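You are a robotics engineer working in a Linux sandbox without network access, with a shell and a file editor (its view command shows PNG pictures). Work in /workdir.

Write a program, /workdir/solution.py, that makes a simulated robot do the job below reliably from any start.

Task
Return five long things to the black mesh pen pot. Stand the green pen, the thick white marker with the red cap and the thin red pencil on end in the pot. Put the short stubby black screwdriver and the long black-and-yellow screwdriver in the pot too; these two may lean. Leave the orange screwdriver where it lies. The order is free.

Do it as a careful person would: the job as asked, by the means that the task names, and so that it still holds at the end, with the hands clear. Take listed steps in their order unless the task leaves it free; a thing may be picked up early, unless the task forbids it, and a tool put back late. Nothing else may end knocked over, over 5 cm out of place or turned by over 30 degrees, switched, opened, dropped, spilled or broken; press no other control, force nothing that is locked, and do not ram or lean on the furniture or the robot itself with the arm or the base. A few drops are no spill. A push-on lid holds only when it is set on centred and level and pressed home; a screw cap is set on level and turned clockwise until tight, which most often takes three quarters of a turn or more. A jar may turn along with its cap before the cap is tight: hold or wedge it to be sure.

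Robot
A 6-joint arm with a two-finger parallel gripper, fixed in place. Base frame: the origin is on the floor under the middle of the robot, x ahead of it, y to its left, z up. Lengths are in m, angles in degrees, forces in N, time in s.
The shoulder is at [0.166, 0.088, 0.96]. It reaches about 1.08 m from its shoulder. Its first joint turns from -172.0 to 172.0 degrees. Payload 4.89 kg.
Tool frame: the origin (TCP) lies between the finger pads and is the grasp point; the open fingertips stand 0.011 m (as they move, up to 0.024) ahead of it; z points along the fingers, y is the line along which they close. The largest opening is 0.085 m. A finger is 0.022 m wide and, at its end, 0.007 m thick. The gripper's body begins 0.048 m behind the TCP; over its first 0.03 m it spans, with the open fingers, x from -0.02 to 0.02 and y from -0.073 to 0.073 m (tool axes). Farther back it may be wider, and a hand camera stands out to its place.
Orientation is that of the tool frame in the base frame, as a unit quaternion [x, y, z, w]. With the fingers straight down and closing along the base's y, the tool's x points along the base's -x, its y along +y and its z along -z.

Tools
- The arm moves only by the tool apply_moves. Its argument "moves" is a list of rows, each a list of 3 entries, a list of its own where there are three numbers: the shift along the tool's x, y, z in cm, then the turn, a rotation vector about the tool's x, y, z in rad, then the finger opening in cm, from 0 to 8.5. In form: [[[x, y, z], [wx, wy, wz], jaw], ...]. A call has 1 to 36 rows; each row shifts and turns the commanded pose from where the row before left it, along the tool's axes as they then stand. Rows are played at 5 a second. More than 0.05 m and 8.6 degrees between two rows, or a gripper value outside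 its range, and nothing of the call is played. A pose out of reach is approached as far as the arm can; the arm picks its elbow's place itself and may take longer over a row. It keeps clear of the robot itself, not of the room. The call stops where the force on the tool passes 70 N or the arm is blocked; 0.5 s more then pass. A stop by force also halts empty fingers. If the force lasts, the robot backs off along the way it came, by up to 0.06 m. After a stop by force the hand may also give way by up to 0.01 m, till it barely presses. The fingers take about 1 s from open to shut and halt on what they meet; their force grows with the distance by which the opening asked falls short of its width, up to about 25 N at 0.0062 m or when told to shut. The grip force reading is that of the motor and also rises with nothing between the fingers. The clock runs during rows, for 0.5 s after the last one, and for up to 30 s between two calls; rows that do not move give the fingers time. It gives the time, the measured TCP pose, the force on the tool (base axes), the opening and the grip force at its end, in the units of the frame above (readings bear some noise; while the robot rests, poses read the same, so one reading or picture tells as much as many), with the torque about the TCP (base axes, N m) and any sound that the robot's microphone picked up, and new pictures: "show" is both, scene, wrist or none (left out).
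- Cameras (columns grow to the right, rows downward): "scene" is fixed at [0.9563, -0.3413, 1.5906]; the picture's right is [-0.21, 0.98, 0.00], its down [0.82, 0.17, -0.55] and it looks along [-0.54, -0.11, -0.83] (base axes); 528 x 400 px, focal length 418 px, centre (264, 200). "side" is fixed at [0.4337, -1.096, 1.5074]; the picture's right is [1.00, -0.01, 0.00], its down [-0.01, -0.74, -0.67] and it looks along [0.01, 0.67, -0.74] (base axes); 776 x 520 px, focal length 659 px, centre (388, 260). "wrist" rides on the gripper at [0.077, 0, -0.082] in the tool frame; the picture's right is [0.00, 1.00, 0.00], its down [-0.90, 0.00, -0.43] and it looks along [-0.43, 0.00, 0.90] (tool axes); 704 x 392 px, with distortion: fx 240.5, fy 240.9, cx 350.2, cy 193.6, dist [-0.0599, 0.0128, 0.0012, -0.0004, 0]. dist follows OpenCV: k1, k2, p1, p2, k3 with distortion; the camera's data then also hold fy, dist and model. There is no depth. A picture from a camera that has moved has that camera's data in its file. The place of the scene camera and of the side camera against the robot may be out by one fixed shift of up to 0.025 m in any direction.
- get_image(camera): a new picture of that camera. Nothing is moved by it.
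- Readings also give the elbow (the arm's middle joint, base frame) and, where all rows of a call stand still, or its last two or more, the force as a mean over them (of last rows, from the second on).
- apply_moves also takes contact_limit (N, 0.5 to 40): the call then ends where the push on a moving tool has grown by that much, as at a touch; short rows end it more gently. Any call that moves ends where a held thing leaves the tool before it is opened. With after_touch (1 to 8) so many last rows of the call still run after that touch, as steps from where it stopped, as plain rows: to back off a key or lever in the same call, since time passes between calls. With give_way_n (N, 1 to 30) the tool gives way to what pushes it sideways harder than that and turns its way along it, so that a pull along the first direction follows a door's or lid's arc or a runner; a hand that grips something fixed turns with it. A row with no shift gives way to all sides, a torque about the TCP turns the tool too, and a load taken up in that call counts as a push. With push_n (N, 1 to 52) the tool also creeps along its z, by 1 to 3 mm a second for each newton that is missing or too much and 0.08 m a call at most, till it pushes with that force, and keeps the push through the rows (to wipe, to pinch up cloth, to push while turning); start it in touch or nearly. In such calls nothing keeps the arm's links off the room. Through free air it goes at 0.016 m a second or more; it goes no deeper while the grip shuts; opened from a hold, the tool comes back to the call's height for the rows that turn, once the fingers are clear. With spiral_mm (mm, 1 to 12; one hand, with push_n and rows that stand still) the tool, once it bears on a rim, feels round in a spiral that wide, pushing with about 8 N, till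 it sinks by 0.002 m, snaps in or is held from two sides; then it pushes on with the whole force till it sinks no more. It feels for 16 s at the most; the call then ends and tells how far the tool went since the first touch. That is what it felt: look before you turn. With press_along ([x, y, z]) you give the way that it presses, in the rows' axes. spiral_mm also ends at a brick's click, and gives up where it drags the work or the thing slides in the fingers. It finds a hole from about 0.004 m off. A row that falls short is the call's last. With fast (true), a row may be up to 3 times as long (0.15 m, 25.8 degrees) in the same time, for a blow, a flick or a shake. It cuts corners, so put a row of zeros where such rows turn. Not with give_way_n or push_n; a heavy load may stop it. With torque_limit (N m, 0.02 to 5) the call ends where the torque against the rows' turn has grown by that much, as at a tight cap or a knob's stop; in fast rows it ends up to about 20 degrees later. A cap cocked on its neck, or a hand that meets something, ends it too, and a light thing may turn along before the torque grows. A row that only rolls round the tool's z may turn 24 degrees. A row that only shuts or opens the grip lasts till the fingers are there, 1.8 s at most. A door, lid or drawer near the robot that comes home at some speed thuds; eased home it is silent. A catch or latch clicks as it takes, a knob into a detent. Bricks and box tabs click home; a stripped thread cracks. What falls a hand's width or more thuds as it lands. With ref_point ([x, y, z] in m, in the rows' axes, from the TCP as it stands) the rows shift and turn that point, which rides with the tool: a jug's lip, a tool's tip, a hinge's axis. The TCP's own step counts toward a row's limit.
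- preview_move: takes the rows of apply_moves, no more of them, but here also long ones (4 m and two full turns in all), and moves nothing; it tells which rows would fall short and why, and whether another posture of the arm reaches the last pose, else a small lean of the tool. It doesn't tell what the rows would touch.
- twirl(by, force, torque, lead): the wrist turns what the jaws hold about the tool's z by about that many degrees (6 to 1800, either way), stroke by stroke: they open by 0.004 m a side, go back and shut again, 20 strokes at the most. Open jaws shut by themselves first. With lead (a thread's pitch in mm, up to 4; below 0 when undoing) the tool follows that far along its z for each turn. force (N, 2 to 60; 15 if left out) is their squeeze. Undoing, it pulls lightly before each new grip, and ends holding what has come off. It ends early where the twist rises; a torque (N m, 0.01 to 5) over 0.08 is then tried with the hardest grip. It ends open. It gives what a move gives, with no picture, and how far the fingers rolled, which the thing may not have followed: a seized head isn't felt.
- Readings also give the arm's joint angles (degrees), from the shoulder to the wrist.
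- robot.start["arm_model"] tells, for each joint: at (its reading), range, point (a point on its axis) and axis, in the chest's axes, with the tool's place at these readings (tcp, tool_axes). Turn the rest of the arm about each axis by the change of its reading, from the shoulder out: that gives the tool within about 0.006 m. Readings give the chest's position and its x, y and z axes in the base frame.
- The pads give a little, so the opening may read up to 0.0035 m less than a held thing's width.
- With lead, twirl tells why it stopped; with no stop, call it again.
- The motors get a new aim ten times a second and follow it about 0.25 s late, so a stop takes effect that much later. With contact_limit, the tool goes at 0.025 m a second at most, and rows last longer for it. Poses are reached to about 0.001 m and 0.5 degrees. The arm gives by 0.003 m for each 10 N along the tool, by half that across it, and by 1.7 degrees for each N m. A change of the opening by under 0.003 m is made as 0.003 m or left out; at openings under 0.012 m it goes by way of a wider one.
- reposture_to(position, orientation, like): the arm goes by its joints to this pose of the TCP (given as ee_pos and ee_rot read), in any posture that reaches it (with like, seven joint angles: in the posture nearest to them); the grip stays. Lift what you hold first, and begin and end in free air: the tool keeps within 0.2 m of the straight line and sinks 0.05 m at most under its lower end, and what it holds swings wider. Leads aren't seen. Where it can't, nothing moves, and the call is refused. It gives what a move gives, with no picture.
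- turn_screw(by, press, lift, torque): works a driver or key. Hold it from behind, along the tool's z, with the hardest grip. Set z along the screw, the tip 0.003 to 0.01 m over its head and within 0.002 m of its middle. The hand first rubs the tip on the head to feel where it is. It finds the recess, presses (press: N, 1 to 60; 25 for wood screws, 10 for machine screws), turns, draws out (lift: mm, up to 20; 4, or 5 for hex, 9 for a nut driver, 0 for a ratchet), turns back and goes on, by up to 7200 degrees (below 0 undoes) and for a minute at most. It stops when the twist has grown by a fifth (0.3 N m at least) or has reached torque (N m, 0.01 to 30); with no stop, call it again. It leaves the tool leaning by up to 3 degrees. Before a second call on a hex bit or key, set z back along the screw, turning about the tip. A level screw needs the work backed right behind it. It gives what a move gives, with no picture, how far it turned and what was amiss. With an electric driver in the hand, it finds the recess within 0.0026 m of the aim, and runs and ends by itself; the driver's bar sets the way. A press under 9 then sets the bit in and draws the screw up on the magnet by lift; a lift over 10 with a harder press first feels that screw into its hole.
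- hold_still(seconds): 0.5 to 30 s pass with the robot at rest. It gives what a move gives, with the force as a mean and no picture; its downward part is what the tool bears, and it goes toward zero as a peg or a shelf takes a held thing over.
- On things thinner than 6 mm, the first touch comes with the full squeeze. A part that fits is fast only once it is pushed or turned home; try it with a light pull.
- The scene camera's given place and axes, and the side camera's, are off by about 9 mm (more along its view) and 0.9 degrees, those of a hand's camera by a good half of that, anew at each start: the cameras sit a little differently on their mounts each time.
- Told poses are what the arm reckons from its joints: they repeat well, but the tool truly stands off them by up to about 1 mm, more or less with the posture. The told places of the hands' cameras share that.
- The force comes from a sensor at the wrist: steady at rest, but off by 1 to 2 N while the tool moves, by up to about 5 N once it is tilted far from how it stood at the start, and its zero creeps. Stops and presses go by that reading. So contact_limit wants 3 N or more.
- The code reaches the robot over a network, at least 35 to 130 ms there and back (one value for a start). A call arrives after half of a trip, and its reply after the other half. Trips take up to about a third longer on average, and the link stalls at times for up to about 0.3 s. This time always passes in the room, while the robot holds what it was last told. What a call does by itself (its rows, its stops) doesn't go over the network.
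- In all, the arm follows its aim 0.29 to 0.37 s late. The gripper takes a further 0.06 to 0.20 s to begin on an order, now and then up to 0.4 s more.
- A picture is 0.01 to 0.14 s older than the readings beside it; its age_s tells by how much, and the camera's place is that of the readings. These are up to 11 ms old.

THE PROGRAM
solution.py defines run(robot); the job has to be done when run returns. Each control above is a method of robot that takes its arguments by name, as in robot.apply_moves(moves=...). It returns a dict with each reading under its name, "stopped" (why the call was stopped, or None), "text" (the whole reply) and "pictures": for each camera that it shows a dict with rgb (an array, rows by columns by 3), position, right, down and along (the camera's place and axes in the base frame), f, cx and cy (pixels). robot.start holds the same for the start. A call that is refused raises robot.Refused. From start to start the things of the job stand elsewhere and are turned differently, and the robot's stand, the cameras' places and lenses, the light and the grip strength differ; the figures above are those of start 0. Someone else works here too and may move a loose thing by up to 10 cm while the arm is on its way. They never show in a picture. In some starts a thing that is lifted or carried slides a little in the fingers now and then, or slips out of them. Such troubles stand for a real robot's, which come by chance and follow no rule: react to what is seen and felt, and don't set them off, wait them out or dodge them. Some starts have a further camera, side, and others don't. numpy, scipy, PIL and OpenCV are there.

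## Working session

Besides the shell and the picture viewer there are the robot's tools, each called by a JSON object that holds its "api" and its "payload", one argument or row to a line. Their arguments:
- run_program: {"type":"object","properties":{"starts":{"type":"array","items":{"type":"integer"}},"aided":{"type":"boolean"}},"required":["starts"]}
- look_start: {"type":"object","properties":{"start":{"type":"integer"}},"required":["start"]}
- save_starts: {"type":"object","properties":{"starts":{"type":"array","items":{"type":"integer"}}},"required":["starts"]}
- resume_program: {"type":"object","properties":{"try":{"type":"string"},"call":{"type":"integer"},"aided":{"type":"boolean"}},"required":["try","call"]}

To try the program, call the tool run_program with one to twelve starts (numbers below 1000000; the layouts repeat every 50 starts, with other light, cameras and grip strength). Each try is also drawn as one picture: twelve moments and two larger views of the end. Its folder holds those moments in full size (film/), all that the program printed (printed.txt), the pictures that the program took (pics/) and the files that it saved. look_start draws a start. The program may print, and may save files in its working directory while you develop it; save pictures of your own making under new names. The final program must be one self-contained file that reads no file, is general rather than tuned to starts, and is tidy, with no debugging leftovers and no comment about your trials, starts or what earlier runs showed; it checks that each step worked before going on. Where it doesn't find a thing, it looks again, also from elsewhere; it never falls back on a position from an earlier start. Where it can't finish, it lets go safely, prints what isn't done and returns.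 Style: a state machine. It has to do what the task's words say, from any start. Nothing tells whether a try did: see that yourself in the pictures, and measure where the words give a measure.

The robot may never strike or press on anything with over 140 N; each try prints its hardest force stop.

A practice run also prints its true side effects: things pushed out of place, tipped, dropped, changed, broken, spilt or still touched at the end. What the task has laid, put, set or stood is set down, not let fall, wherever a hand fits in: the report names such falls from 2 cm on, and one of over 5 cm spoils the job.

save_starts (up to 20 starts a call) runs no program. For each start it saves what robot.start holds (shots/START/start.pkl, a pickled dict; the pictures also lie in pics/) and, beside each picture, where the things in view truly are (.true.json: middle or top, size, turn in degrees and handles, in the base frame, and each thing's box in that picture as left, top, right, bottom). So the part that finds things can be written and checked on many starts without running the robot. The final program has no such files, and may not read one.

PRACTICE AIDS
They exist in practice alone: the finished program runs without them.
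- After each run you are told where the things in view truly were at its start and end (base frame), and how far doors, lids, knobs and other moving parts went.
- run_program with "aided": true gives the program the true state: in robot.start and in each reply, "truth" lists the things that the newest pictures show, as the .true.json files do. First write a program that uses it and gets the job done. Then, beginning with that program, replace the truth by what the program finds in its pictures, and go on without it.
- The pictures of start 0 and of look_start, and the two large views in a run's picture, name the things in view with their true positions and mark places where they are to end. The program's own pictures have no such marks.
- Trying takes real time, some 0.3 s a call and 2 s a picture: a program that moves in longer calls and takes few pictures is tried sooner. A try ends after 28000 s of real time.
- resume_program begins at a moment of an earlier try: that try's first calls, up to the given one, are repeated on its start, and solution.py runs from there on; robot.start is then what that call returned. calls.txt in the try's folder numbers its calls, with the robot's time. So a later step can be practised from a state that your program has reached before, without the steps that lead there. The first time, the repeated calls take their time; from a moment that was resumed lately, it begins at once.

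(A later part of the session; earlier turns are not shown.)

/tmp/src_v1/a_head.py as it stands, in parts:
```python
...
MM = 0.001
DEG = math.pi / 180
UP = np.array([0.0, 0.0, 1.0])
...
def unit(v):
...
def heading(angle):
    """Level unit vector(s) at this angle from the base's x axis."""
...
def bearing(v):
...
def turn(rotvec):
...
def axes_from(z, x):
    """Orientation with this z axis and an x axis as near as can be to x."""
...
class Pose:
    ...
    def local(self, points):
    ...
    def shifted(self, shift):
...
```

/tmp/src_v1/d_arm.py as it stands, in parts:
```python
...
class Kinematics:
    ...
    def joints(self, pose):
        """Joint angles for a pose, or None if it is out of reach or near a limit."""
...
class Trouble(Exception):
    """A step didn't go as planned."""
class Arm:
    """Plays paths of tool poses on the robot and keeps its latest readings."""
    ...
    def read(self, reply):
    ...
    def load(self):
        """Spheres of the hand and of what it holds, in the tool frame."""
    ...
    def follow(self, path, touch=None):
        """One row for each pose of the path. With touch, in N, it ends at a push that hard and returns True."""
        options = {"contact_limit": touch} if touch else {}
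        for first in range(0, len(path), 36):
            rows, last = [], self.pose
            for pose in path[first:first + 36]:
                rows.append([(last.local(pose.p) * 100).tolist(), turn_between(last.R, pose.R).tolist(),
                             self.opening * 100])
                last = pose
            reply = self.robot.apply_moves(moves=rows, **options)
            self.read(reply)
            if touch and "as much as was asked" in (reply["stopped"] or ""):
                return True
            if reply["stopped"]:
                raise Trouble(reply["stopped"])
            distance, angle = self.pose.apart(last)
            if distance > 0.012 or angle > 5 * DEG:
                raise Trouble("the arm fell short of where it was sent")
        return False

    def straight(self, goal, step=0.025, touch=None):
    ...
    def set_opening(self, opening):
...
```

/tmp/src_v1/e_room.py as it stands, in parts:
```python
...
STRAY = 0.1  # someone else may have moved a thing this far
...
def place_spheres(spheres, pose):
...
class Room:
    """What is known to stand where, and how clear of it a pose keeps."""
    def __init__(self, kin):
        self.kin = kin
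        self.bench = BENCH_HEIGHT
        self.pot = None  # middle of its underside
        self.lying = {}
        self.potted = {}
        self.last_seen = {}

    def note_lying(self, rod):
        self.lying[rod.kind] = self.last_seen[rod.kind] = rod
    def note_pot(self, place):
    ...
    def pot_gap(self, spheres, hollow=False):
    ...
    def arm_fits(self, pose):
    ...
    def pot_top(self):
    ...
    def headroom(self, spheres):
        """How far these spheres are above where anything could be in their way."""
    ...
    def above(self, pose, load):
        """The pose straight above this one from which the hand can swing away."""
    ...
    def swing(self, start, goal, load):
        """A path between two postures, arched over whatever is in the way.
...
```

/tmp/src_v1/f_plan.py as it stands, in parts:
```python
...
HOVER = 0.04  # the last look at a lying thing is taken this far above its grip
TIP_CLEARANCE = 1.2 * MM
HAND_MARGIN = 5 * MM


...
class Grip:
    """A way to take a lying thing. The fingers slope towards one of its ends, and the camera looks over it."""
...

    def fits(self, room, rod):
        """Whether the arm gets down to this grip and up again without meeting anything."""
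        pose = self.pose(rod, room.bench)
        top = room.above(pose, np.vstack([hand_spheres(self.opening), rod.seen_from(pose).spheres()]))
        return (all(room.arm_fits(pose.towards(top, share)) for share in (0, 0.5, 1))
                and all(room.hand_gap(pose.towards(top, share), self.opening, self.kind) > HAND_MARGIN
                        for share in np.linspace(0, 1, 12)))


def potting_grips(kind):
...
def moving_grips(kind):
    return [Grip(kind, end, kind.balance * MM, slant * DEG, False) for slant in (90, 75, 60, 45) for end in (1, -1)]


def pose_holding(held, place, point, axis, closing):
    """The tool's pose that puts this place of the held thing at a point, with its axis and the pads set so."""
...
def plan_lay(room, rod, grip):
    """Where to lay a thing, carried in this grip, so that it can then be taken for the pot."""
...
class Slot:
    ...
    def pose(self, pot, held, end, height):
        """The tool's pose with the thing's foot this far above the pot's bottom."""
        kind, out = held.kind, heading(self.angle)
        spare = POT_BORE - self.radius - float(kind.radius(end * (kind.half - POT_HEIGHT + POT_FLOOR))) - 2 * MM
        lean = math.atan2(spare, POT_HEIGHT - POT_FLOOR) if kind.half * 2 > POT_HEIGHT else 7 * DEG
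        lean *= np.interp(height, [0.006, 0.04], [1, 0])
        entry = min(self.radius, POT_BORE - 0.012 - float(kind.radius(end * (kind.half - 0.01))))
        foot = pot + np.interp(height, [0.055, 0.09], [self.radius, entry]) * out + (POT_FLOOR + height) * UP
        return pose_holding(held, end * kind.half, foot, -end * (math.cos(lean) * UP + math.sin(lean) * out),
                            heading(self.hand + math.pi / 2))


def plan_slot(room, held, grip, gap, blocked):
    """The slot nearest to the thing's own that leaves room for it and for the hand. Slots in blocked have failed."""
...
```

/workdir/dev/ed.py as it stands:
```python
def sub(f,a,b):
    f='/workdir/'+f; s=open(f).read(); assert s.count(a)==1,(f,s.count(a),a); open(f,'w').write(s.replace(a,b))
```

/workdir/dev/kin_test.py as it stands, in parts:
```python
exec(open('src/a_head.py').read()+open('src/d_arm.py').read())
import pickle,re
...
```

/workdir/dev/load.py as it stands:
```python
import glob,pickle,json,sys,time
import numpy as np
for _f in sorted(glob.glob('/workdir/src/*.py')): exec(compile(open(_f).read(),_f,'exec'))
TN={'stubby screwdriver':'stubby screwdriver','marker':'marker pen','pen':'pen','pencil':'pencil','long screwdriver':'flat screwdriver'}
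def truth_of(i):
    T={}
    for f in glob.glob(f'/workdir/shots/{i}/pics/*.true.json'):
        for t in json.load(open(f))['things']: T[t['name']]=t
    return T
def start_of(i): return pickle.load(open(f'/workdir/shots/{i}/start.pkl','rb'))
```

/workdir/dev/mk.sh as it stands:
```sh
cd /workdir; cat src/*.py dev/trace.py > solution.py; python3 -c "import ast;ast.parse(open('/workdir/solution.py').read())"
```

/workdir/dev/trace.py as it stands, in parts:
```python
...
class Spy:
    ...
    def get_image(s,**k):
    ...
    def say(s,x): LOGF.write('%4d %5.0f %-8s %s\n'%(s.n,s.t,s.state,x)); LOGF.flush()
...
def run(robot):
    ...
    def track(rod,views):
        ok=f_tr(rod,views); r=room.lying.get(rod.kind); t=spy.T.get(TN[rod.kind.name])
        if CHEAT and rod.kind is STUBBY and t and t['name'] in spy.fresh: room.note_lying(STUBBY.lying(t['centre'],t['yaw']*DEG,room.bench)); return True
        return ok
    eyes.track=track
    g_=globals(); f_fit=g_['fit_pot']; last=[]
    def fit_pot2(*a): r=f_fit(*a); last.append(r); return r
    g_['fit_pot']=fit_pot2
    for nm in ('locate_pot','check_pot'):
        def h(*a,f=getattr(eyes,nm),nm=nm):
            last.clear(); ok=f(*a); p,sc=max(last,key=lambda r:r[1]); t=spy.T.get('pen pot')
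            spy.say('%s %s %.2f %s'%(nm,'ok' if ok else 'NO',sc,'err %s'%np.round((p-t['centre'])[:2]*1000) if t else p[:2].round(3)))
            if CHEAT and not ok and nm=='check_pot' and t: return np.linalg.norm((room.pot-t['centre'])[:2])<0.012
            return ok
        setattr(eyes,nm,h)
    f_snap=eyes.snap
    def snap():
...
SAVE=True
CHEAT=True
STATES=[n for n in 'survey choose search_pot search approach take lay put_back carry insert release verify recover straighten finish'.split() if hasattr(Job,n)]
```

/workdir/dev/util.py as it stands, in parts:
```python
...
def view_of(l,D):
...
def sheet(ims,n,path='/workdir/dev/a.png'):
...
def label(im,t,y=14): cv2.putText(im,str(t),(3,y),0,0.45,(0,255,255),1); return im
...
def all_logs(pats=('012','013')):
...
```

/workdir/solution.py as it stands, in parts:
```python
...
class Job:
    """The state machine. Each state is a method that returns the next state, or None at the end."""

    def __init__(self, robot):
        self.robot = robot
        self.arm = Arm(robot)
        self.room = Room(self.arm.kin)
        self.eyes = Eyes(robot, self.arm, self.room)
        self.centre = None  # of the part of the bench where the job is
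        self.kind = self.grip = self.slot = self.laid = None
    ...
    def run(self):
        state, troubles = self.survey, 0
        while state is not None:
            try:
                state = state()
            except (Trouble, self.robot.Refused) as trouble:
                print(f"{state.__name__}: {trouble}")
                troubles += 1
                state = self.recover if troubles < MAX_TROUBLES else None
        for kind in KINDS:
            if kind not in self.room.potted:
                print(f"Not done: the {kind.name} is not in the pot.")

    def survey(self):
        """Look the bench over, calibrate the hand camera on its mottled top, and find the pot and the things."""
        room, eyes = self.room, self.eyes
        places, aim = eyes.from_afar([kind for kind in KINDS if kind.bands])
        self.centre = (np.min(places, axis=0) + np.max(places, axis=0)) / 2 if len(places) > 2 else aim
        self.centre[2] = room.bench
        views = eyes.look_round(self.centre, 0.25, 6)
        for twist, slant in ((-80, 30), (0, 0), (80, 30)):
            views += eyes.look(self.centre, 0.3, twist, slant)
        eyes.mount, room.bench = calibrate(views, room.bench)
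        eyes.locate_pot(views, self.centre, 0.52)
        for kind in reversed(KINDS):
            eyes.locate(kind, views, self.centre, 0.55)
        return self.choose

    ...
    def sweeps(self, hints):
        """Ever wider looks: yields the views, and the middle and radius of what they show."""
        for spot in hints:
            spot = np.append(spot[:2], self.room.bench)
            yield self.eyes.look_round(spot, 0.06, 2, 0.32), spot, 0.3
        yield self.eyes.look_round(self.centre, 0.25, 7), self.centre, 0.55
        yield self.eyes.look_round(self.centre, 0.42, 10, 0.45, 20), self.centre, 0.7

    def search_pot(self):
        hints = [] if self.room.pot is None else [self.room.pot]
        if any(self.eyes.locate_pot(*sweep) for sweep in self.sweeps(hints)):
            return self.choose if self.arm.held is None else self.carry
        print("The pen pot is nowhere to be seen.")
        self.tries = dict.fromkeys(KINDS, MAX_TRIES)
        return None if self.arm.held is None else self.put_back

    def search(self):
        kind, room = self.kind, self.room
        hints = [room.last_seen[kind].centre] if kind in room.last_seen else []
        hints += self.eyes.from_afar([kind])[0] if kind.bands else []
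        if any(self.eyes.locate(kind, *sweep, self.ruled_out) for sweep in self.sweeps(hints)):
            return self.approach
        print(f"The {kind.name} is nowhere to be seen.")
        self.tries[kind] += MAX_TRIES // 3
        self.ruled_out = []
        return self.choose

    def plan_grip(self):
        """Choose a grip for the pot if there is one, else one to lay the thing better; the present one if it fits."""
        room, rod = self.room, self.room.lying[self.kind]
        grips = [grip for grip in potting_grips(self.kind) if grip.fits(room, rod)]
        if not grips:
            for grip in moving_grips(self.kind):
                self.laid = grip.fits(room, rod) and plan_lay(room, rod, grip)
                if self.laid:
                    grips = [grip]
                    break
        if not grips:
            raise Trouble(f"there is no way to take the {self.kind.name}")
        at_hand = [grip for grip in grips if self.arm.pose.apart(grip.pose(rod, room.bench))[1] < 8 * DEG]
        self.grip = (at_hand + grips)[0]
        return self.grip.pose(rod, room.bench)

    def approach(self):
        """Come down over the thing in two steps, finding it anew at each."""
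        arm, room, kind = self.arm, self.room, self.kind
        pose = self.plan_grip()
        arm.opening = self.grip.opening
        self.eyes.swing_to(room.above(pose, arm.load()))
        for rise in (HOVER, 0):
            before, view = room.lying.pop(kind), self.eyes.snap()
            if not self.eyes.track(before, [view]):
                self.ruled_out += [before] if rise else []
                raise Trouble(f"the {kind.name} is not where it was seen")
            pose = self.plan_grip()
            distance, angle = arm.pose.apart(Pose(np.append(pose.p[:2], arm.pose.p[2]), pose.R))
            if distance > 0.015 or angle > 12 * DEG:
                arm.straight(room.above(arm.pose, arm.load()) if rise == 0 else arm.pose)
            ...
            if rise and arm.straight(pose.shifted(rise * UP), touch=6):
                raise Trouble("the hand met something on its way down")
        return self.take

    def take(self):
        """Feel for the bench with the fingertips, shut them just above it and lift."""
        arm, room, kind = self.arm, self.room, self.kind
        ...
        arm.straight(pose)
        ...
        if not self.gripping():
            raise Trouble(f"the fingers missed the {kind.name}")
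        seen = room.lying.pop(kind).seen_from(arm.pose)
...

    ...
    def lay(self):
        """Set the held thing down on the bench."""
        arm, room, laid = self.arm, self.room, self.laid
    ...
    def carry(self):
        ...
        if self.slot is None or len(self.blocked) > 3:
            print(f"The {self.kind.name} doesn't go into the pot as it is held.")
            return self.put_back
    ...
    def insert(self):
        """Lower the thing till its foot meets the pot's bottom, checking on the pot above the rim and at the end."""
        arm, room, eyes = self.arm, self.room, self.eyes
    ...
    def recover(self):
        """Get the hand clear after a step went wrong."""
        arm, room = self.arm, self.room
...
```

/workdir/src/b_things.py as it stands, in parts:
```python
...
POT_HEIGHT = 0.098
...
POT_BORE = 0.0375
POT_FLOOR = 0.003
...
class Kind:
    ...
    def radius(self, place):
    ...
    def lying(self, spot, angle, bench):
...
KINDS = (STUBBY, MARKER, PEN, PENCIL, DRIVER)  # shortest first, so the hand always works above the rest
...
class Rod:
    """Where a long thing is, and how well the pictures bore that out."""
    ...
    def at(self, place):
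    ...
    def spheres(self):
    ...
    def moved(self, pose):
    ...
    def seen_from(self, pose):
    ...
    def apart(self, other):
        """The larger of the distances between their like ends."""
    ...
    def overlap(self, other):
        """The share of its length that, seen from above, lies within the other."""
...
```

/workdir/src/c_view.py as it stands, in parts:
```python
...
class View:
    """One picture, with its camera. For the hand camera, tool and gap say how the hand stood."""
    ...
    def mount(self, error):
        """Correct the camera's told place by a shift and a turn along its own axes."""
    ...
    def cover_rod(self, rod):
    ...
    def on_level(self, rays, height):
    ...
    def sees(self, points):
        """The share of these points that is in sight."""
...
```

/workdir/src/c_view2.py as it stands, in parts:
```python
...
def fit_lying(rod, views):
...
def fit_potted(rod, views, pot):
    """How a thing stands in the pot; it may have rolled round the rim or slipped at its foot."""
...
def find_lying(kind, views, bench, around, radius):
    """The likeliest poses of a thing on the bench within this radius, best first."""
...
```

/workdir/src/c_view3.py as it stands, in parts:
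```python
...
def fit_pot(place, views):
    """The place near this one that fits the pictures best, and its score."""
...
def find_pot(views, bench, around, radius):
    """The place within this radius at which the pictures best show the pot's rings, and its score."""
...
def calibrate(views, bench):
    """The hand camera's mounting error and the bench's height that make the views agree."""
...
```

```bash
cd /workdir && cat dev/t_orange.py dev/t_bare.py; ls shots | sort -n | tr '\n' ' '; python3 - <<'E'
exec(open('/workdir/dev/util.py').read())
ims=[]
for i in (1,3,8,11,14,20,27,33,38):
    s=start_of(i); ims.append(label(np.ascontiguousarray(s['pictures']['scene']['rgb'][:,:,::-1]),i))
sheet(ims,3)
print(json.dumps(truth_of(3))[:3000])
E
```

```text
exec(open('/workdir/dev/util.py').read())
S=[];Tr=[]
for name,D in all_logs(['012','013']):
    sv=[view_of(l,D) for l in D['log'] if l['state']=='survey']; t0=None; k=0
    for l in D['log']:
        t=l['truth'].get('cross screwdriver')
        if l['state']=='approach' and l['kind']==DRIVER.name and TN[l['kind']] in l['truth'] and name!='012_start0':
            tr=true_rod(DRIVER,l['truth'][TN[DRIVER.name]],D['bench']); Tr.append(fit_lying(tr,[view_of(l,D)]).score)
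        if not t or l['state'] in('insert',): continue
        t0=t; k+=1
        if k%4: continue
        v=view_of(l,D); r=true_rod(DRIVER,t,D['bench'])
        if v.sees(r.spheres()[:,:3])>0.7: S.append(max(fit_lying(Rod(DRIVER,r.at(d),r.axis),[v]).score for d in(0,0.012)))
    if t0: r=true_rod(DRIVER,t0,D['bench']); print(name,t0['size'],'%.2f'%max(fit_lying(Rod(DRIVER,r.at(d),r.axis),sv).score for d in(0,0.012)),end='; ')
print('\norange',len(S),np.sort(S)[-8:].round(2),'true',np.sort(Tr)[:8].round(2))
__name__='x'; exec(open('/workdir/dev/t_survey.py').read())
ims=[]
for i in (0,2,4,9,5,8):
    D,views,T,bench,i=loadcal(f'runs/006_start{i}/log.pkl')
    E=EdgeMap(views,D['centre'],0.45,bench); e=E.edges.max(0)
    m=cv2.GaussianBlur(np.minimum(e,0.15),(0,0),5)
    im=np.repeat(np.clip(m*1200,0,255).astype(np.uint8)[...,None],3,2); im[m<0.075]=(120,0,0); im[cv2.blur(e,(3,3))>0.42]=(0,200,200); im[cv2.blur(e,(3,3))>0.5]=(0,0,255)
    ims.append(cv2.resize(im[:450,:450],(340,340),interpolation=cv2.INTER_AREA))
cv2.imwrite('dev/a.png',np.vstack([np.hstack(ims[:3]),np.hstack(ims[3:])]))
0 1 2 3 4 5 6 7 8 9 10 11 12 13 14 15 16 17 18 19 20 21 22 23 24 25 26 27 28 29 30 31 32 33 34 35 36 37 38 39 {"pen": {"name": "pen", "centre": [0.343, 0.724, 0.755], "size": [0.142, 0.012, 0.01], "yaw": -77.0, "tilt": 0, "foot_top_z": [0.75, 0.76], "box": [285, 126, 290, 166]}, "pen pot": {"name": "pen pot", "centre": [0.617, 0.522, 0.799], "size": [0.08, 0.08, 0.098], "yaw": 160.0, "tilt": 0, "foot_top_z": [0.75, 0.848], "box": [379, 185, 435, 253]}, "marker pen": {"name": "marker pen", "centre": [0.423, 0.429, 0.759], "size": [0.135, 0.02, 0.018], "yaw": 18.0, "tilt": 0, "foot_top_z": [0.75, 0.768], "box": [254, 242, 328, 255]}, "pencil": {"name": "pencil", "centre": [0.382, 0.557, 0.754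], "size": [0.172, 0.008, 0.008], "yaw": -111.0, "tilt": 0, "foot_top_z": [0.75, 0.758], "box": [260, 174, 310, 226]}, "stubby screwdriver": {"name": "stubby screwdriver", "centre": [0.647, 0.387, 0.766], "size": [0.095, 0.036, 0.033], "yaw": -38.0, "tilt": 0, "foot_top_z": [0.75, 0.783], "handles": [[0.627, 0.403, 0.766]], "box": [388, 269, 434, 317]}, "flat screwdriver": {"name": "flat screwdriver", "centre": [0.535, 0.35, 0.765], "size": [0.214, 0.034, 0.031], "yaw": -90.0, "tilt": 0, "foot_top_z": [0.75, 0.781], "handles": [[0.535, 0.41, 0.765]], "box": [330, 244, 362, 358]}}
```

View /workdir/dev/a.png

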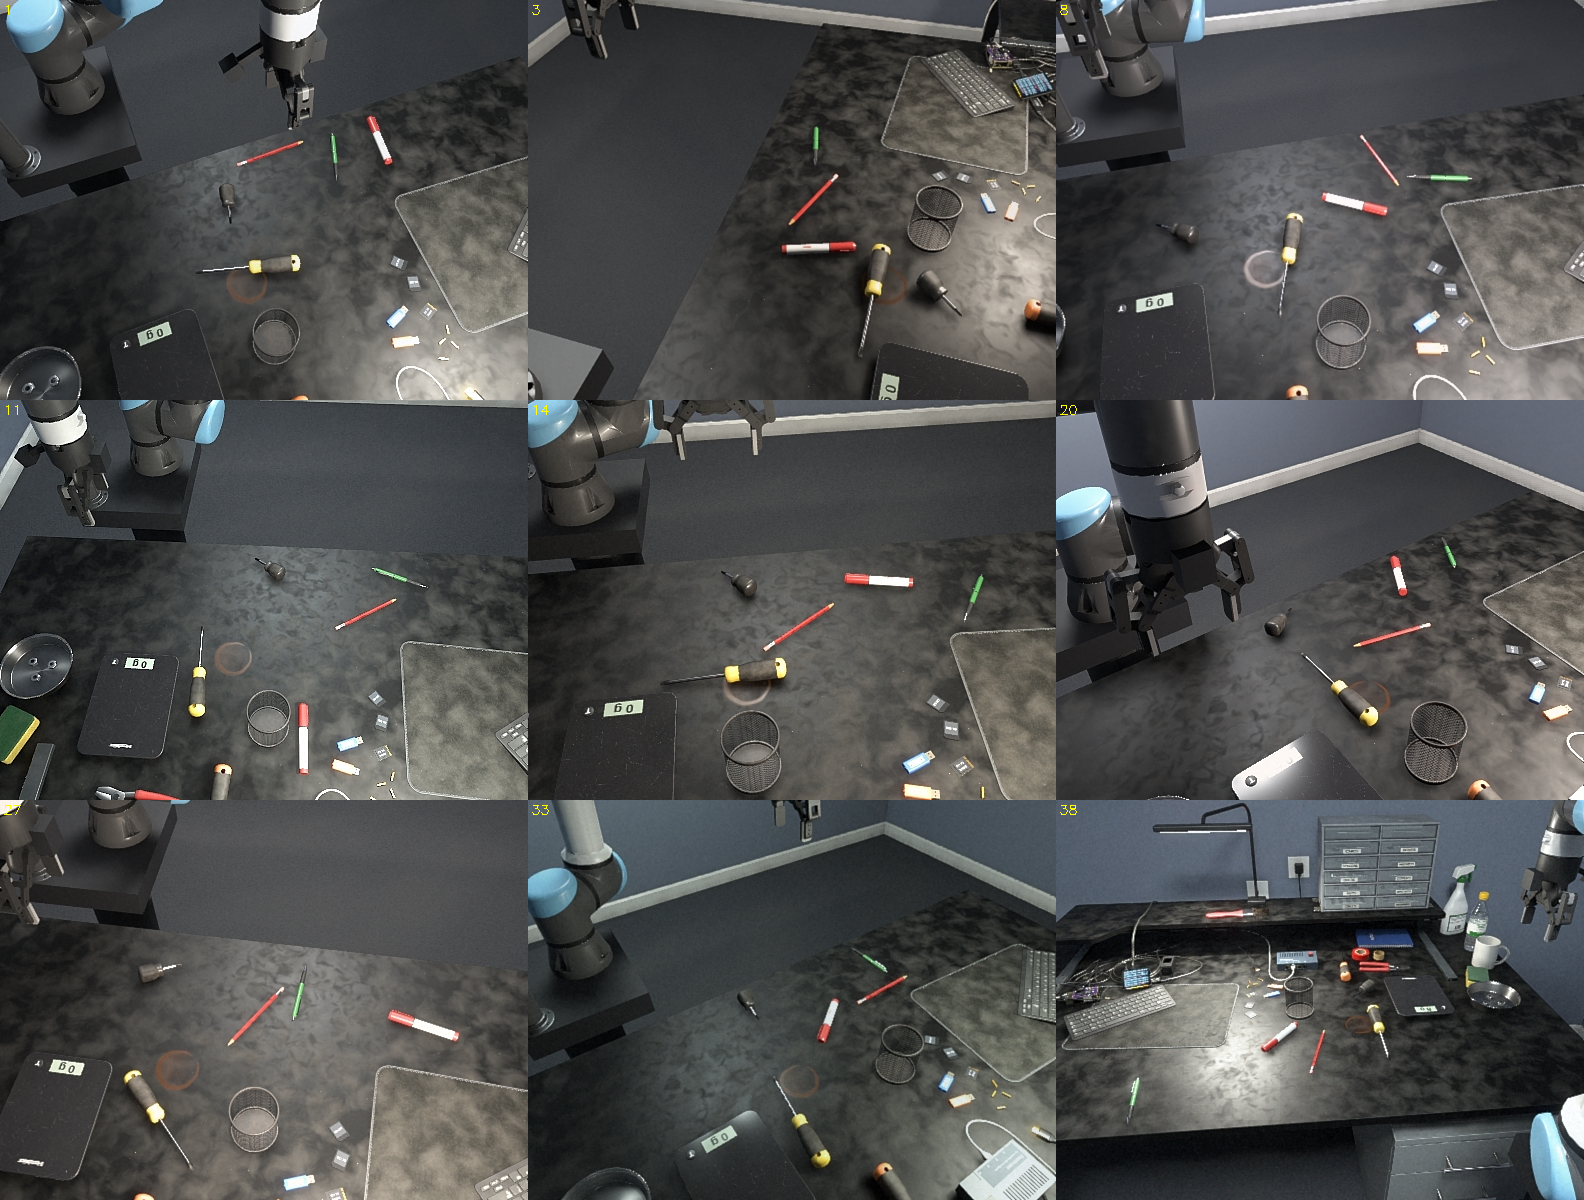

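```bash
cd /workdir && cp -r src /tmp/src_bak1 && python3 - <<'E'
exec(open('/workdir/dev/util.py').read())
# negative baseline of fit_potted: kinds not in the pot, or positives
import collections
neg=collections.defaultdict(list); pos=collections.defaultdict(list)
for name,D in all_logs(['013']):
    L=[l for l in D['log'] if l['state']=='verify']
    for a,b in zip(L[::2],L[1::2]):
        vs=[view_of(a,D),view_of(b,D)]; pot,sc=fit_pot(b['pot'],vs)
        for k in KINDS:
            if k.name in b['potted']: continue
            end=k.grips[0][0]
            r=Rod(k,pot+(k.half+POT_FLOOR)*UP+0.015*heading(1.0),-end*UP)
            neg[k.name].append(fit_potted(r,vs,pot).score)
for k,v in neg.items(): print(k,np.sort(v).round(2))
E
```

```text
marker [0.19 0.24 0.26 0.26 0.27 0.27]
pen [0.04 0.04 0.04 0.04 0.05 0.05 0.05 0.05 0.06 0.06 0.06 0.06]
pencil [0.09 0.13 0.14 0.14 0.14 0.15 0.19 0.2  0.2  0.21 0.22 0.22 0.23 0.23
 0.25 0.26 0.26 0.26]
long screwdriver [0.08 0.1  0.1  0.1  0.11 0.11 0.11 0.11 0.12 0.12 0.12 0.12 0.12 0.12
 0.12 0.13 0.13 0.13 0.13 0.14 0.16 0.18 0.18 0.19]
```

```bash
cd /workdir && cat > src/g_eyes.py <<'E'
# ---------------------------------------------------------------- looking about

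THING_SEEN = 0.44
STILL_SEEN = 0.38
POTTED_SEEN = 0.3
POT_SEEN = 0.28
NEARBY = STRAY + 0.04


class Eyes:
    """Takes pictures with the hand camera, and keeps the room up to date from them."""

    def __init__(self, robot, arm, room):
        self.robot, self.arm, self.room = robot, arm, room
        self.lens = arm.pose.local(robot.start["pictures"]["wrist"]["position"])
        self.mount = np.zeros(6)

    def snap(self):
        """A picture from where the hand is, with what it holds masked."""
        arm = self.arm
        view = View(self.robot.get_image(camera="wrist")["pictures"]["wrist"], arm.pose, arm.gap).mount(self.mount)
        if arm.held is not None:
            view.cover_rod(arm.held.moved(arm.pose))
        return view

    def swing_to(self, pose):
        goal = self.arm.kin.joints(pose)
        if goal is None:
            raise Trouble("a pose is out of reach")
        self.arm.follow(self.room.swing(self.arm.q, goal, self.arm.load()))

    def look(self, target, distance, twist=0, slant=0):
        """Views (one, or none if the arm can't get there) of a spot, along a bearing and slope given in degrees."""
        outward = bearing(target - self.arm.kin.base)
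        for tilt, share in itertools.product(np.arange(slant, 56, 10) * DEG, (1, 0.5, 0)):
            ahead = heading(outward + share * twist * DEG)
            sight = math.sin(tilt) * ahead - math.cos(tilt) * UP
            R = axes_from(sight, -ahead - math.tan(tilt) * UP) @ turn([0, 8 * DEG, 0])
            pose = Pose(target - distance * sight - R @ self.lens, R)
            pose = pose.shifted(max(0, -self.room.headroom(place_spheres(self.arm.load(), pose))) * UP)
            if self.room.arm_fits(pose):
                self.swing_to(pose)
                return [self.snap()]
        return []

    def look_round(self, centre, radius, count, distance=0.36, slant=0):
        """Views of spots on a circle."""
        first = bearing(centre - self.arm.kin.base) + math.pi / count
        spots = centre + radius * heading(first + np.arange(count) * math.tau / count)
        return [view for i, spot in enumerate(spots) for view in self.look(spot, distance, (-45, 45)[i % 2], slant)]

    def from_afar(self, kinds):
        """Rough places of these coloured things, and the bench's middle, from the fixed cameras."""
        views = [View(self.robot.get_image(camera=name)["pictures"][name])
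                 for name in self.robot.start["pictures"] if name != "wrist"]
        aim = views[0].on_level(np.array([[0.0, 0.0, 1.0]]), self.room.bench)[0]
        places = []
        for kind in kinds:
            fits = [rod for view in views for rod in find_lying(kind, [view], self.room.bench, aim, 0.6)[:1]]
            places += [rod.centre for rod in sorted(fits, key=lambda rod: -rod.score)[:1] if rod.score > THING_SEEN]
        return places, aim

    def locate(self, kind, views, around, radius):
        """Look for a lying thing in these views. Returns whether it was found."""
        room = self.room
        others = [rod for other, rod in room.lying.items() if other is not kind]

        def worth(rod):
            if room.pot_gap(rod.spheres()) < -8 * MM or any(rod.overlap(other) > 0.3 for other in others):
                return 0
            return rod.score - 0.1 * sum(rod.apart(wrong) < 0.03 for wrong in room.lookalikes if wrong.kind is kind)

        rods = [rod for rod in find_lying(kind, views, room.bench, around, radius) if worth(rod) > THING_SEEN]
        if rods:
            room.note_lying(max(rods, key=worth))
        return bool(rods)

    def track(self, rod, views):
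        """Find a lying thing again, where it was or nearby. Returns whether it was found."""
        again = fit_lying(rod, views)
        found = self.locate(rod.kind, views, rod.centre, NEARBY)
        if again.apart(rod) < 0.012 and again.score > (self.room.lying[rod.kind].score - 0.05 if found else STILL_SEEN):
            self.room.note_lying(again)
            return True
        return found

    def locate_pot(self, views, around, radius):
        place, score = find_pot(views, self.room.bench, around, radius)
        if score > POT_SEEN:
            self.room.note_pot(place)
        return score > POT_SEEN

    def pot_strayed(self):
        """Whether a picture from where the hand is shows that the pot has left its place."""
        view, pot = self.snap(), self.room.pot
        place, score = fit_pot(pot, [view])
        return view.sees(pot + RING_POINTS) > 0.3 and (score < POT_SEEN or np.linalg.norm(place - pot) > 8 * MM)


E
cat > src/h_job.py <<'E'
# ---------------------------------------------------------------- the job

MAX_TRIES = 16
MAX_TROUBLES = 50


class Job:
    """The state machine. Each state is a method that returns the next state, or None at the end."""

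    def __init__(self, robot):
        self.robot = robot
        self.arm = Arm(robot)
        self.room = Room(self.arm.kin)
        self.eyes = Eyes(robot, self.arm, self.room)
        self.centre = None  # of the part of the bench where the job is
        self.kind = self.grip = self.slot = self.laid = None
        self.tries = dict.fromkeys(KINDS, 0)
        self.put_off = set()  # things that wait till another has been taken
        self.missed = []  # grips that have come up empty
        self.blocked = []  # feet in the pot, from its middle, that didn't reach the bottom

    def run(self):
        state, troubles = self.survey, 0
        while state is not None:
            try:
                state = state()
            except (Trouble, self.robot.Refused) as trouble:
                print(f"{state.__name__}: {trouble}")
                troubles += 1
                state = self.recover if troubles < MAX_TROUBLES + 5 else None
                if troubles == MAX_TROUBLES:
                    self.tries = dict.fromkeys(KINDS, MAX_TRIES)
        for kind in KINDS:
            if kind not in self.room.potted:
                print(f"Not done: the {kind.name} is not in the pot.")
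            elif self.room.potted[kind].score < POTTED_SEEN:
                print(f"Not sure: the {kind.name} went into the pot, but shows neither there nor on the bench.")

    # -------- finding

    def survey(self):
        """Look the bench over, calibrate the hand camera on its mottled top, and find the pot and the things."""
        room, eyes = self.room, self.eyes
        places, aim = eyes.from_afar([kind for kind in KINDS if kind.bands])
        centre = (np.min(places, axis=0) + np.max(places, axis=0)) / 2 if len(places) > 2 else aim
        centre[2] = room.bench
        views = eyes.look_round(centre, 0.25, 6)
        for twist, slant in ((-80, 30), (0, 0), (80, 30)):
            views += eyes.look(centre, 0.3, twist, slant)
        eyes.mount, room.bench = calibrate(views, room.bench)
        self.centre = np.append(centre[:2], room.bench)
        eyes.locate_pot(views, centre, 0.52)
        for kind in reversed(KINDS):
            eyes.locate(kind, views, centre, 0.55)
        return self.choose

    def choose(self):
        todo = [kind for kind in KINDS if kind not in self.room.potted and self.tries[kind] < MAX_TRIES]
        if not todo:
            return None
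        if self.centre is None:
            return self.survey
        if self.room.pot is None:
            return self.search_pot
        if self.put_off.issuperset(todo):
            self.put_off.clear()
        self.kind = next(kind for kind in todo if kind not in self.put_off)
        self.tries[self.kind] += 1
        return self.approach if self.kind in self.room.lying else self.search

    def sweeps(self, hints):
        """Ever wider looks: yields the views, and the middle and radius of what they show."""
        for spot in hints:
            spot = np.append(spot[:2], self.room.bench)
            yield self.eyes.look_round(spot, 0.06, 2, 0.32), spot, 0.3
        yield self.eyes.look_round(self.centre, 0.25, 7), self.centre, 0.55
        yield self.eyes.look_round(self.centre, 0.42, 10, 0.45, 20), self.centre, 0.7

    def search_pot(self):
        hints = [] if self.room.pot is None else [self.room.pot]
        if any(self.eyes.locate_pot(*sweep) for sweep in self.sweeps(hints)):
            return self.carry if self.arm.held is not None else self.verify if self.room.potted else self.choose
        print("The pen pot is nowhere to be seen.")
        self.tries = dict.fromkeys(KINDS, MAX_TRIES)
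        return self.put_back if self.arm.held is not None else None

    def on_bench(self, kind, hint):
        hints = ([] if hint is None else [hint.centre]) + (self.eyes.from_afar([kind])[0] if kind.bands else [])
        return any(self.eyes.locate(kind, *sweep) for sweep in self.sweeps(hints))

    def search(self):
        """Look for the thing on the bench, then in the pot, where it may have fallen."""
        kind, room = self.kind, self.room
        if self.on_bench(kind, room.last_seen.get(kind)):
            return self.approach
        views = self.look_into_pot((-50, 50))
        inside = max((fit_potted(Rod(kind, room.pot + kind.half * UP, way * UP), views, room.pot) for way in (1, -1)),
                     key=lambda rod: rod.score)
        if inside.score > (POTTED_SEEN + 0.05 if kind.bands else 0.6):
            room.potted[kind] = inside
        else:
            print(f"The {kind.name} is nowhere to be seen.")
            self.tries[kind] += MAX_TRIES // 4
            self.put_off.add(kind)
        return self.choose

    # -------- taking

    def plan_grip(self):
        """Choose a grip for the pot if there is one, else one to lay the thing better; the present one if it fits."""
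        room, rod = self.room, self.room.lying[self.kind]
        grips = sorted(potting_grips(self.kind) + moving_grips(self.kind),
                       key=lambda grip: (sum(grip.like(other) for other in self.missed) // 2, not grip.potting,
                                         self.arm.pose.apart(grip.pose(rod, room.bench))[1] > 8 * DEG))
        for margin, grip in itertools.product((5 * MM, 0), grips):
            if grip.fits(room, rod, margin):
                self.grip, self.laid = grip, None if grip.potting else plan_lay(room, rod, grip)
                if grip.potting or self.laid:
                    return grip.pose(rod, room.bench)
        self.put_off.add(self.kind)
        raise Trouble(f"there is no way to take the {self.kind.name}")

    def approach(self):
        """Come down over the thing in two steps, finding it anew at each."""
        arm, room, kind = self.arm, self.room, self.kind
        pose = self.plan_grip()
        arm.opening = self.grip.opening
        self.eyes.swing_to(room.above(pose, arm.load()))
        for rise in (HOVER, 0):
            view = self.eyes.snap()
            before = room.lying.pop(kind)
            if not self.eyes.track(before, [view]):
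                room.lookalikes.append(before)
                raise Trouble(f"the {kind.name} is not where it was seen")
            pose = self.plan_grip()
            over = Pose(np.append(pose.p[:2], arm.pose.p[2]), pose.R)
            distance, angle = arm.pose.apart(over)
            if distance > 0.015 or angle > 12 * DEG:
                return self.recover
            arm.opening = self.grip.opening
            arm.straight(over)
            if rise and arm.straight(pose.shifted(rise * UP), touch=6):
                self.missed.append(self.grip)
                raise Trouble("the hand met something on its way down")
        return self.take

    def take(self):
        """Feel for the bench with the fingertips, shut them just above it and lift."""
        arm, room, kind = self.arm, self.room, self.kind
        pose = self.grip.pose(room.lying[kind], room.bench)
        seen = room.lying[kind].seen_from(pose)
        self.missed.append(self.grip)
        if arm.straight(pose.shifted(6 * MM * UP), touch=5) or arm.straight(pose.shifted(-6 * MM * UP), MM, touch=3):
            pose = pose.shifted(max(arm.pose.p[2] + 1.5 * MM - pose.p[2], -3 * MM) * UP)
        arm.straight(pose)
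        arm.set_opening(0)
        if not self.gripping():
            room.lookalikes.append(room.lying.pop(kind))
            raise Trouble(f"the fingers missed the {kind.name}")
        del room.lying[kind]
        arm.held = Rod(kind, seen.centre * [1, 0, 1], unit(seen.axis * [1, 0, 1]))
        for record in (room.lookalikes, self.missed, self.blocked, self.put_off):
            record.clear()
        self.draw_out()
        self.eyes.snap()
        return self.carry if self.grip.potting else self.lay

    def gripping(self):
        return max(2 * MM, self.grip.width / 2 - 2 * MM) < self.arm.gap < self.grip.width + 6 * MM

    def draw_out(self):
        self.arm.straight(self.room.above(self.arm.pose, self.arm.load()))

    def let_go(self):
        gap = self.arm.gap
        for spare in (4 * MM, 10 * MM):
            self.arm.set_opening(gap + spare)
        self.arm.held = None

    # -------- setting down

    def put_back(self):
        self.laid = self.room.last_seen[self.kind]
        return self.lay

    def lay(self):
        """Set the held thing down on the bench."""
        arm, room, laid = self.arm, self.room, self.laid
        pose = pose_holding(arm.held, 0, laid.centre, laid.axis, np.cross(self.grip.end * laid.axis, UP))
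        self.eyes.swing_to(room.above(pose, arm.load()))
        if not arm.straight(pose.shifted(0.008 * UP), touch=5):
            arm.straight(pose.shifted(-0.012 * UP), MM, touch=3)
        arm.straight(arm.pose.shifted(MM * UP))
        self.let_go()
        room.note_lying(laid)
        self.draw_out()
        return self.choose

    def carry(self):
        """Bring the thing near the pot, find the pot anew and choose a free part of it."""
        arm, room = self.arm, self.room
        aside = heading(bearing(room.pot - arm.kin.base) + math.pi / 2)
        aside *= math.copysign(0.07, aside @ (self.centre - room.pot))
        if not self.eyes.locate_pot(self.eyes.look(room.pot + aside, 0.3, 0, 15), room.pot, NEARBY):
            self.blocked.append(np.zeros(3))
            return self.search_pot if len(self.blocked) < 3 else self.put_back
        self.slot = plan_slot(room, arm.held, self.grip, arm.gap, self.blocked)
        if self.slot is None or len(self.blocked) > 3:
            print(f"The {self.kind.name} doesn't go into the pot as it is held.")
            return self.put_back
        return self.insert

    def slot_pose(self, height):
        return self.slot.pose(self.room.pot, self.arm.held, self.grip.end, height)

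    def insert(self):
        """Lower the thing till its foot meets the pot's bottom, checking on the pot above the rim and at the end."""
        arm, room, eyes = self.arm, self.room, self.eyes
        self.blocked.append(self.slot.radius * heading(self.slot.angle))
        eyes.swing_to(room.above(self.slot_pose(0.04), arm.load()))
        if not arm.straight(self.slot_pose(POT_HEIGHT + 0.012), touch=5) and not eyes.pot_strayed():
            if not arm.follow([self.slot_pose(height) for height in np.linspace(0.102, 0.006, 15)], touch=4):
                arm.straight(self.slot_pose(-0.028), MM, touch=3)
            foot = arm.held.moved(arm.pose).at(self.grip.end * self.kind.half)
            if foot[2] - room.bench - POT_FLOOR < 0.012 and not eyes.pot_strayed():
                return self.release
        self.draw_out()
        return self.carry

    def release(self):
        arm, room = self.arm, self.room
        arm.straight(arm.pose.shifted(0.7 * MM * UP))
        room.potted[self.kind] = arm.held.moved(arm.pose)
        self.let_go()
        arm.straight(arm.pose.shifted(-0.045 * arm.pose.R[:, 2]), 0.01)
        self.draw_out()
        return self.verify

    # -------- checking

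    def look_into_pot(self, twists):
        distance = self.room.pot_top() - self.room.bench + 0.1
        return [view for twist in twists for view in self.eyes.look(self.room.pot + 0.07 * UP, distance, twist, 25)]

    def verify(self):
        """Look into the pot from several sides. What doesn't show there is looked for on the bench."""
        room, views = self.room, []
        for twists in ((-50, 50), (90, 0, -90)):
            views += self.look_into_pot(twists)
            if not self.eyes.locate_pot(views, room.pot, NEARBY):
                raise Trouble("the pot doesn't show where it was")
            room.potted = {kind: fit_potted(rod, views, room.pot) for kind, rod in room.potted.items()}
            hidden = [rod for rod in room.potted.values() if rod.score < POTTED_SEEN]
            if not hidden:
                break
        for rod in hidden:
            if self.on_bench(rod.kind, rod):
                del room.potted[rod.kind]
        return self.choose

    def recover(self):
        """Get the hand clear after a step went wrong."""
        arm, room = self.arm, self.room
        if arm.held is not None and not self.gripping():
            room.last_seen[self.kind] = self.kind.lying(arm.held.moved(arm.pose).centre, 0, room.bench)
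            arm.held = None
        if arm.held is None and arm.opening == 0:
            arm.set_opening(self.grip.opening)
        if room.headroom(place_spheres(arm.load(), arm.pose)) < 0:
            self.draw_out()
        if arm.held is None:
            return self.choose
        self.tries[self.kind] += 1
        return self.carry if self.grip.potting and self.tries[self.kind] < MAX_TRIES else self.put_back


def run(robot):
    Job(robot).run()
E
python3 - <<'E'
exec(open('/workdir/dev/ed.py').read())
sub('src/e_room.py',"""        self.last_seen = {}
""","""        self.last_seen = {}
        self.lookalikes = []  # poses at which a thing seemed to be, but wasn't on a closer look
""")
sub('src/f_plan.py',"HAND_MARGIN = 5 * MM\n","")
sub('src/f_plan.py',"""    def fits(self, room, rod):""","""    def like(self, other):
        return (self.kind, self.end, self.place) == (other.kind, other.end, other.place)

    def fits(self, room, rod, margin=5 * MM):""")
sub('src/f_plan.py',"> HAND_MARGIN","> margin")
sub('src/f_plan.py',"""    return [Grip(kind, end, kind.balance * MM, slant * DEG, False) for slant in (90, 75, 60, 45) for end in (1, -1)]""",
"""    places = [kind.balance * MM + share * kind.half for share in (0, 0.25, -0.25, 0.5, -0.5)]
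    return [Grip(kind, end, place, slant * DEG, False) for place in places if abs(place) < kind.half - 0.015
            for slant in (90, 75, 60, 45) for end in (1, -1)]""")
sub('src/f_plan.py',"""        entry = min(self.radius, POT_BORE - 0.012 - float(kind.radius(end * (kind.half - 0.01))))""",
"""        girth = float(kind.radius(end * (kind.half - 0.01)))
        entry = min(self.radius, max(POT_BORE - girth - max(0.014, 1.2 * girth), 0))""")
sub('dev/trace.py',"for nm in ('locate_pot','check_pot'):","for nm in ('locate_pot','pot_strayed'):")
sub('dev/trace.py',"spy.say('%s %s %.2f %s'%(nm,'ok' if ok else 'NO',","spy.say('%s %s %.2f %s'%(nm,'ok' if ok==(nm=='locate_pot') else 'NO',")
sub('dev/trace.py',"""            if CHEAT and not ok and nm=='check_pot' and t: return np.linalg.norm((room.pot-t['centre'])[:2])<0.012
""","")
sub('dev/trace.py',"CHEAT=True","CHEAT=False")
E
sh dev/mk.sh
```

```text
(no output)
```

```bash
cd /workdir && python3 - <<'E'
exec(open('/workdir/dev/ed.py').read())
f='src/h_job.py'
sub(f,"""        self.tries = dict.fromkeys(KINDS, 0)
""","""        self.tries = dict.fromkeys(KINDS, 0)
        self.troubles = 0
        self.unchecked = False  # the pot has been worked in since the last look into it
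""")
sub(f,"""        state, troubles = self.survey, 0
""","""        state = self.choose
""")
sub(f,"""                troubles += 1
                state = self.recover if troubles < MAX_TROUBLES + 5 else None
                if troubles == MAX_TROUBLES:
                    self.tries = dict.fromkeys(KINDS, MAX_TRIES)
""","""                self.troubles += 1
                state = self.recover if self.troubles < MAX_TROUBLES + 5 else None
""")
a=open('/workdir/'+f).read(); i=a.index("    def choose(self):"); j=a.index("    def sweeps(")
a=a[:i]+a[j:]
a=a.replace("""    # -------- finding
""",'''    def choose(self):
        """Decide what comes next."""
        room, holding = self.room, self.arm.held is not None
        if self.troubles >= MAX_TROUBLES:
            return self.put_back if holding else None
        if self.centre is None:
            return self.survey
        if not room.pot_found:
            return self.search_pot
        if holding:
            return self.carry if self.grip.potting and len(self.blocked) < 4 else self.put_back
        if self.unchecked:
            return self.verify
        todo = [kind for kind in KINDS if kind not in room.potted and self.tries[kind] < MAX_TRIES]
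        if not todo:
            return None
        if self.put_off.issuperset(todo):
            self.put_off.clear()
        self.kind = next(kind for kind in todo if kind not in self.put_off)
        self.tries[self.kind] += 1
        return self.approach if self.kind in room.lying else self.search

    # -------- finding
''')
open('/workdir/'+f,'w').write(a)
sub(f,"""        if any(self.eyes.locate_pot(*sweep) for sweep in self.sweeps(hints)):
            return self.carry if self.arm.held is not None else self.verify if self.room.potted else self.choose
        print("The pen pot is nowhere to be seen.")
        self.tries = dict.fromkeys(KINDS, MAX_TRIES)
        return self.put_back if self.arm.held is not None else None
""","""        if not any(self.eyes.locate_pot(*sweep) for sweep in self.sweeps(hints)):
            print("The pen pot is nowhere to be seen.")
            self.troubles = MAX_TROUBLES
        return self.choose
""")
sub(f,"""            self.put_off.add(kind)
        return self.choose
""","""            self.put_off.add(kind)
            room.lookalikes.clear()
        return self.choose
""")
sub(f,"""            self.blocked.append(np.zeros(3))
            return self.search_pot if len(self.blocked) < 3 else self.put_back
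""","""            raise Trouble("the pot doesn't show where it was")
""")
sub(f,"if self.slot is None or len(self.blocked) > 3:","if self.slot is None:")
sub(f,"""        self.draw_out()
        return self.carry

    def release""","""        raise Trouble(f"the {self.kind.name} didn't get to the bottom of the pot")

    def release""")
sub(f,"""        self.blocked.append(self.slot.radius * heading(self.slot.angle))
        eyes""","""        self.blocked.append(self.slot.radius * heading(self.slot.angle))
        self.unchecked = True
        eyes""")
sub(f,"""                del room.potted[rod.kind]
        return""","""                del room.potted[rod.kind]
        self.unchecked = False
        return""")
sub(f,"""        if arm.held is not None and not self.gripping():
            room.last_seen[self.kind] = self.kind.lying(arm.held.moved(arm.pose).centre, 0, room.bench)
            arm.held = None
""","""        if arm.held is not None:
            arm.set_opening(0)
            if not self.gripping():
                room.last_seen[self.kind] = self.kind.lying(arm.held.moved(arm.pose).centre, 0, room.bench)
                arm.held = None
""")
sub(f,"""        if arm.held is None:
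            return self.choose
        self.tries[self.kind] += 1
        return self.carry if self.grip.potting and self.tries[self.kind] < MAX_TRIES else self.put_back
""","""        return self.choose
""")
sub('src/e_room.py',"""        self.pot = None  # middle of its underside
""","""        self.pot = None  # middle of its underside
        self.pot_found = False  # at the latest look for it
""")
sub('src/g_eyes.py',"""        if score > POT_SEEN:
            self.room.note_pot(place)
        return score > POT_SEEN
""","""        self.room.pot_found = score > POT_SEEN
        if self.room.pot_found:
            self.room.note_pot(place)
        return self.room.pot_found
""")
sub('src/d_arm.py',"""            distance, angle = self.pose.apart(last)
""","""            if self.held is not None and self.gap < 2 * MM:
                raise Trouble("the fingers are empty")
            distance, angle = self.pose.apart(last)
""")
E
sh dev/mk.sh
```

```text
(no output)
```

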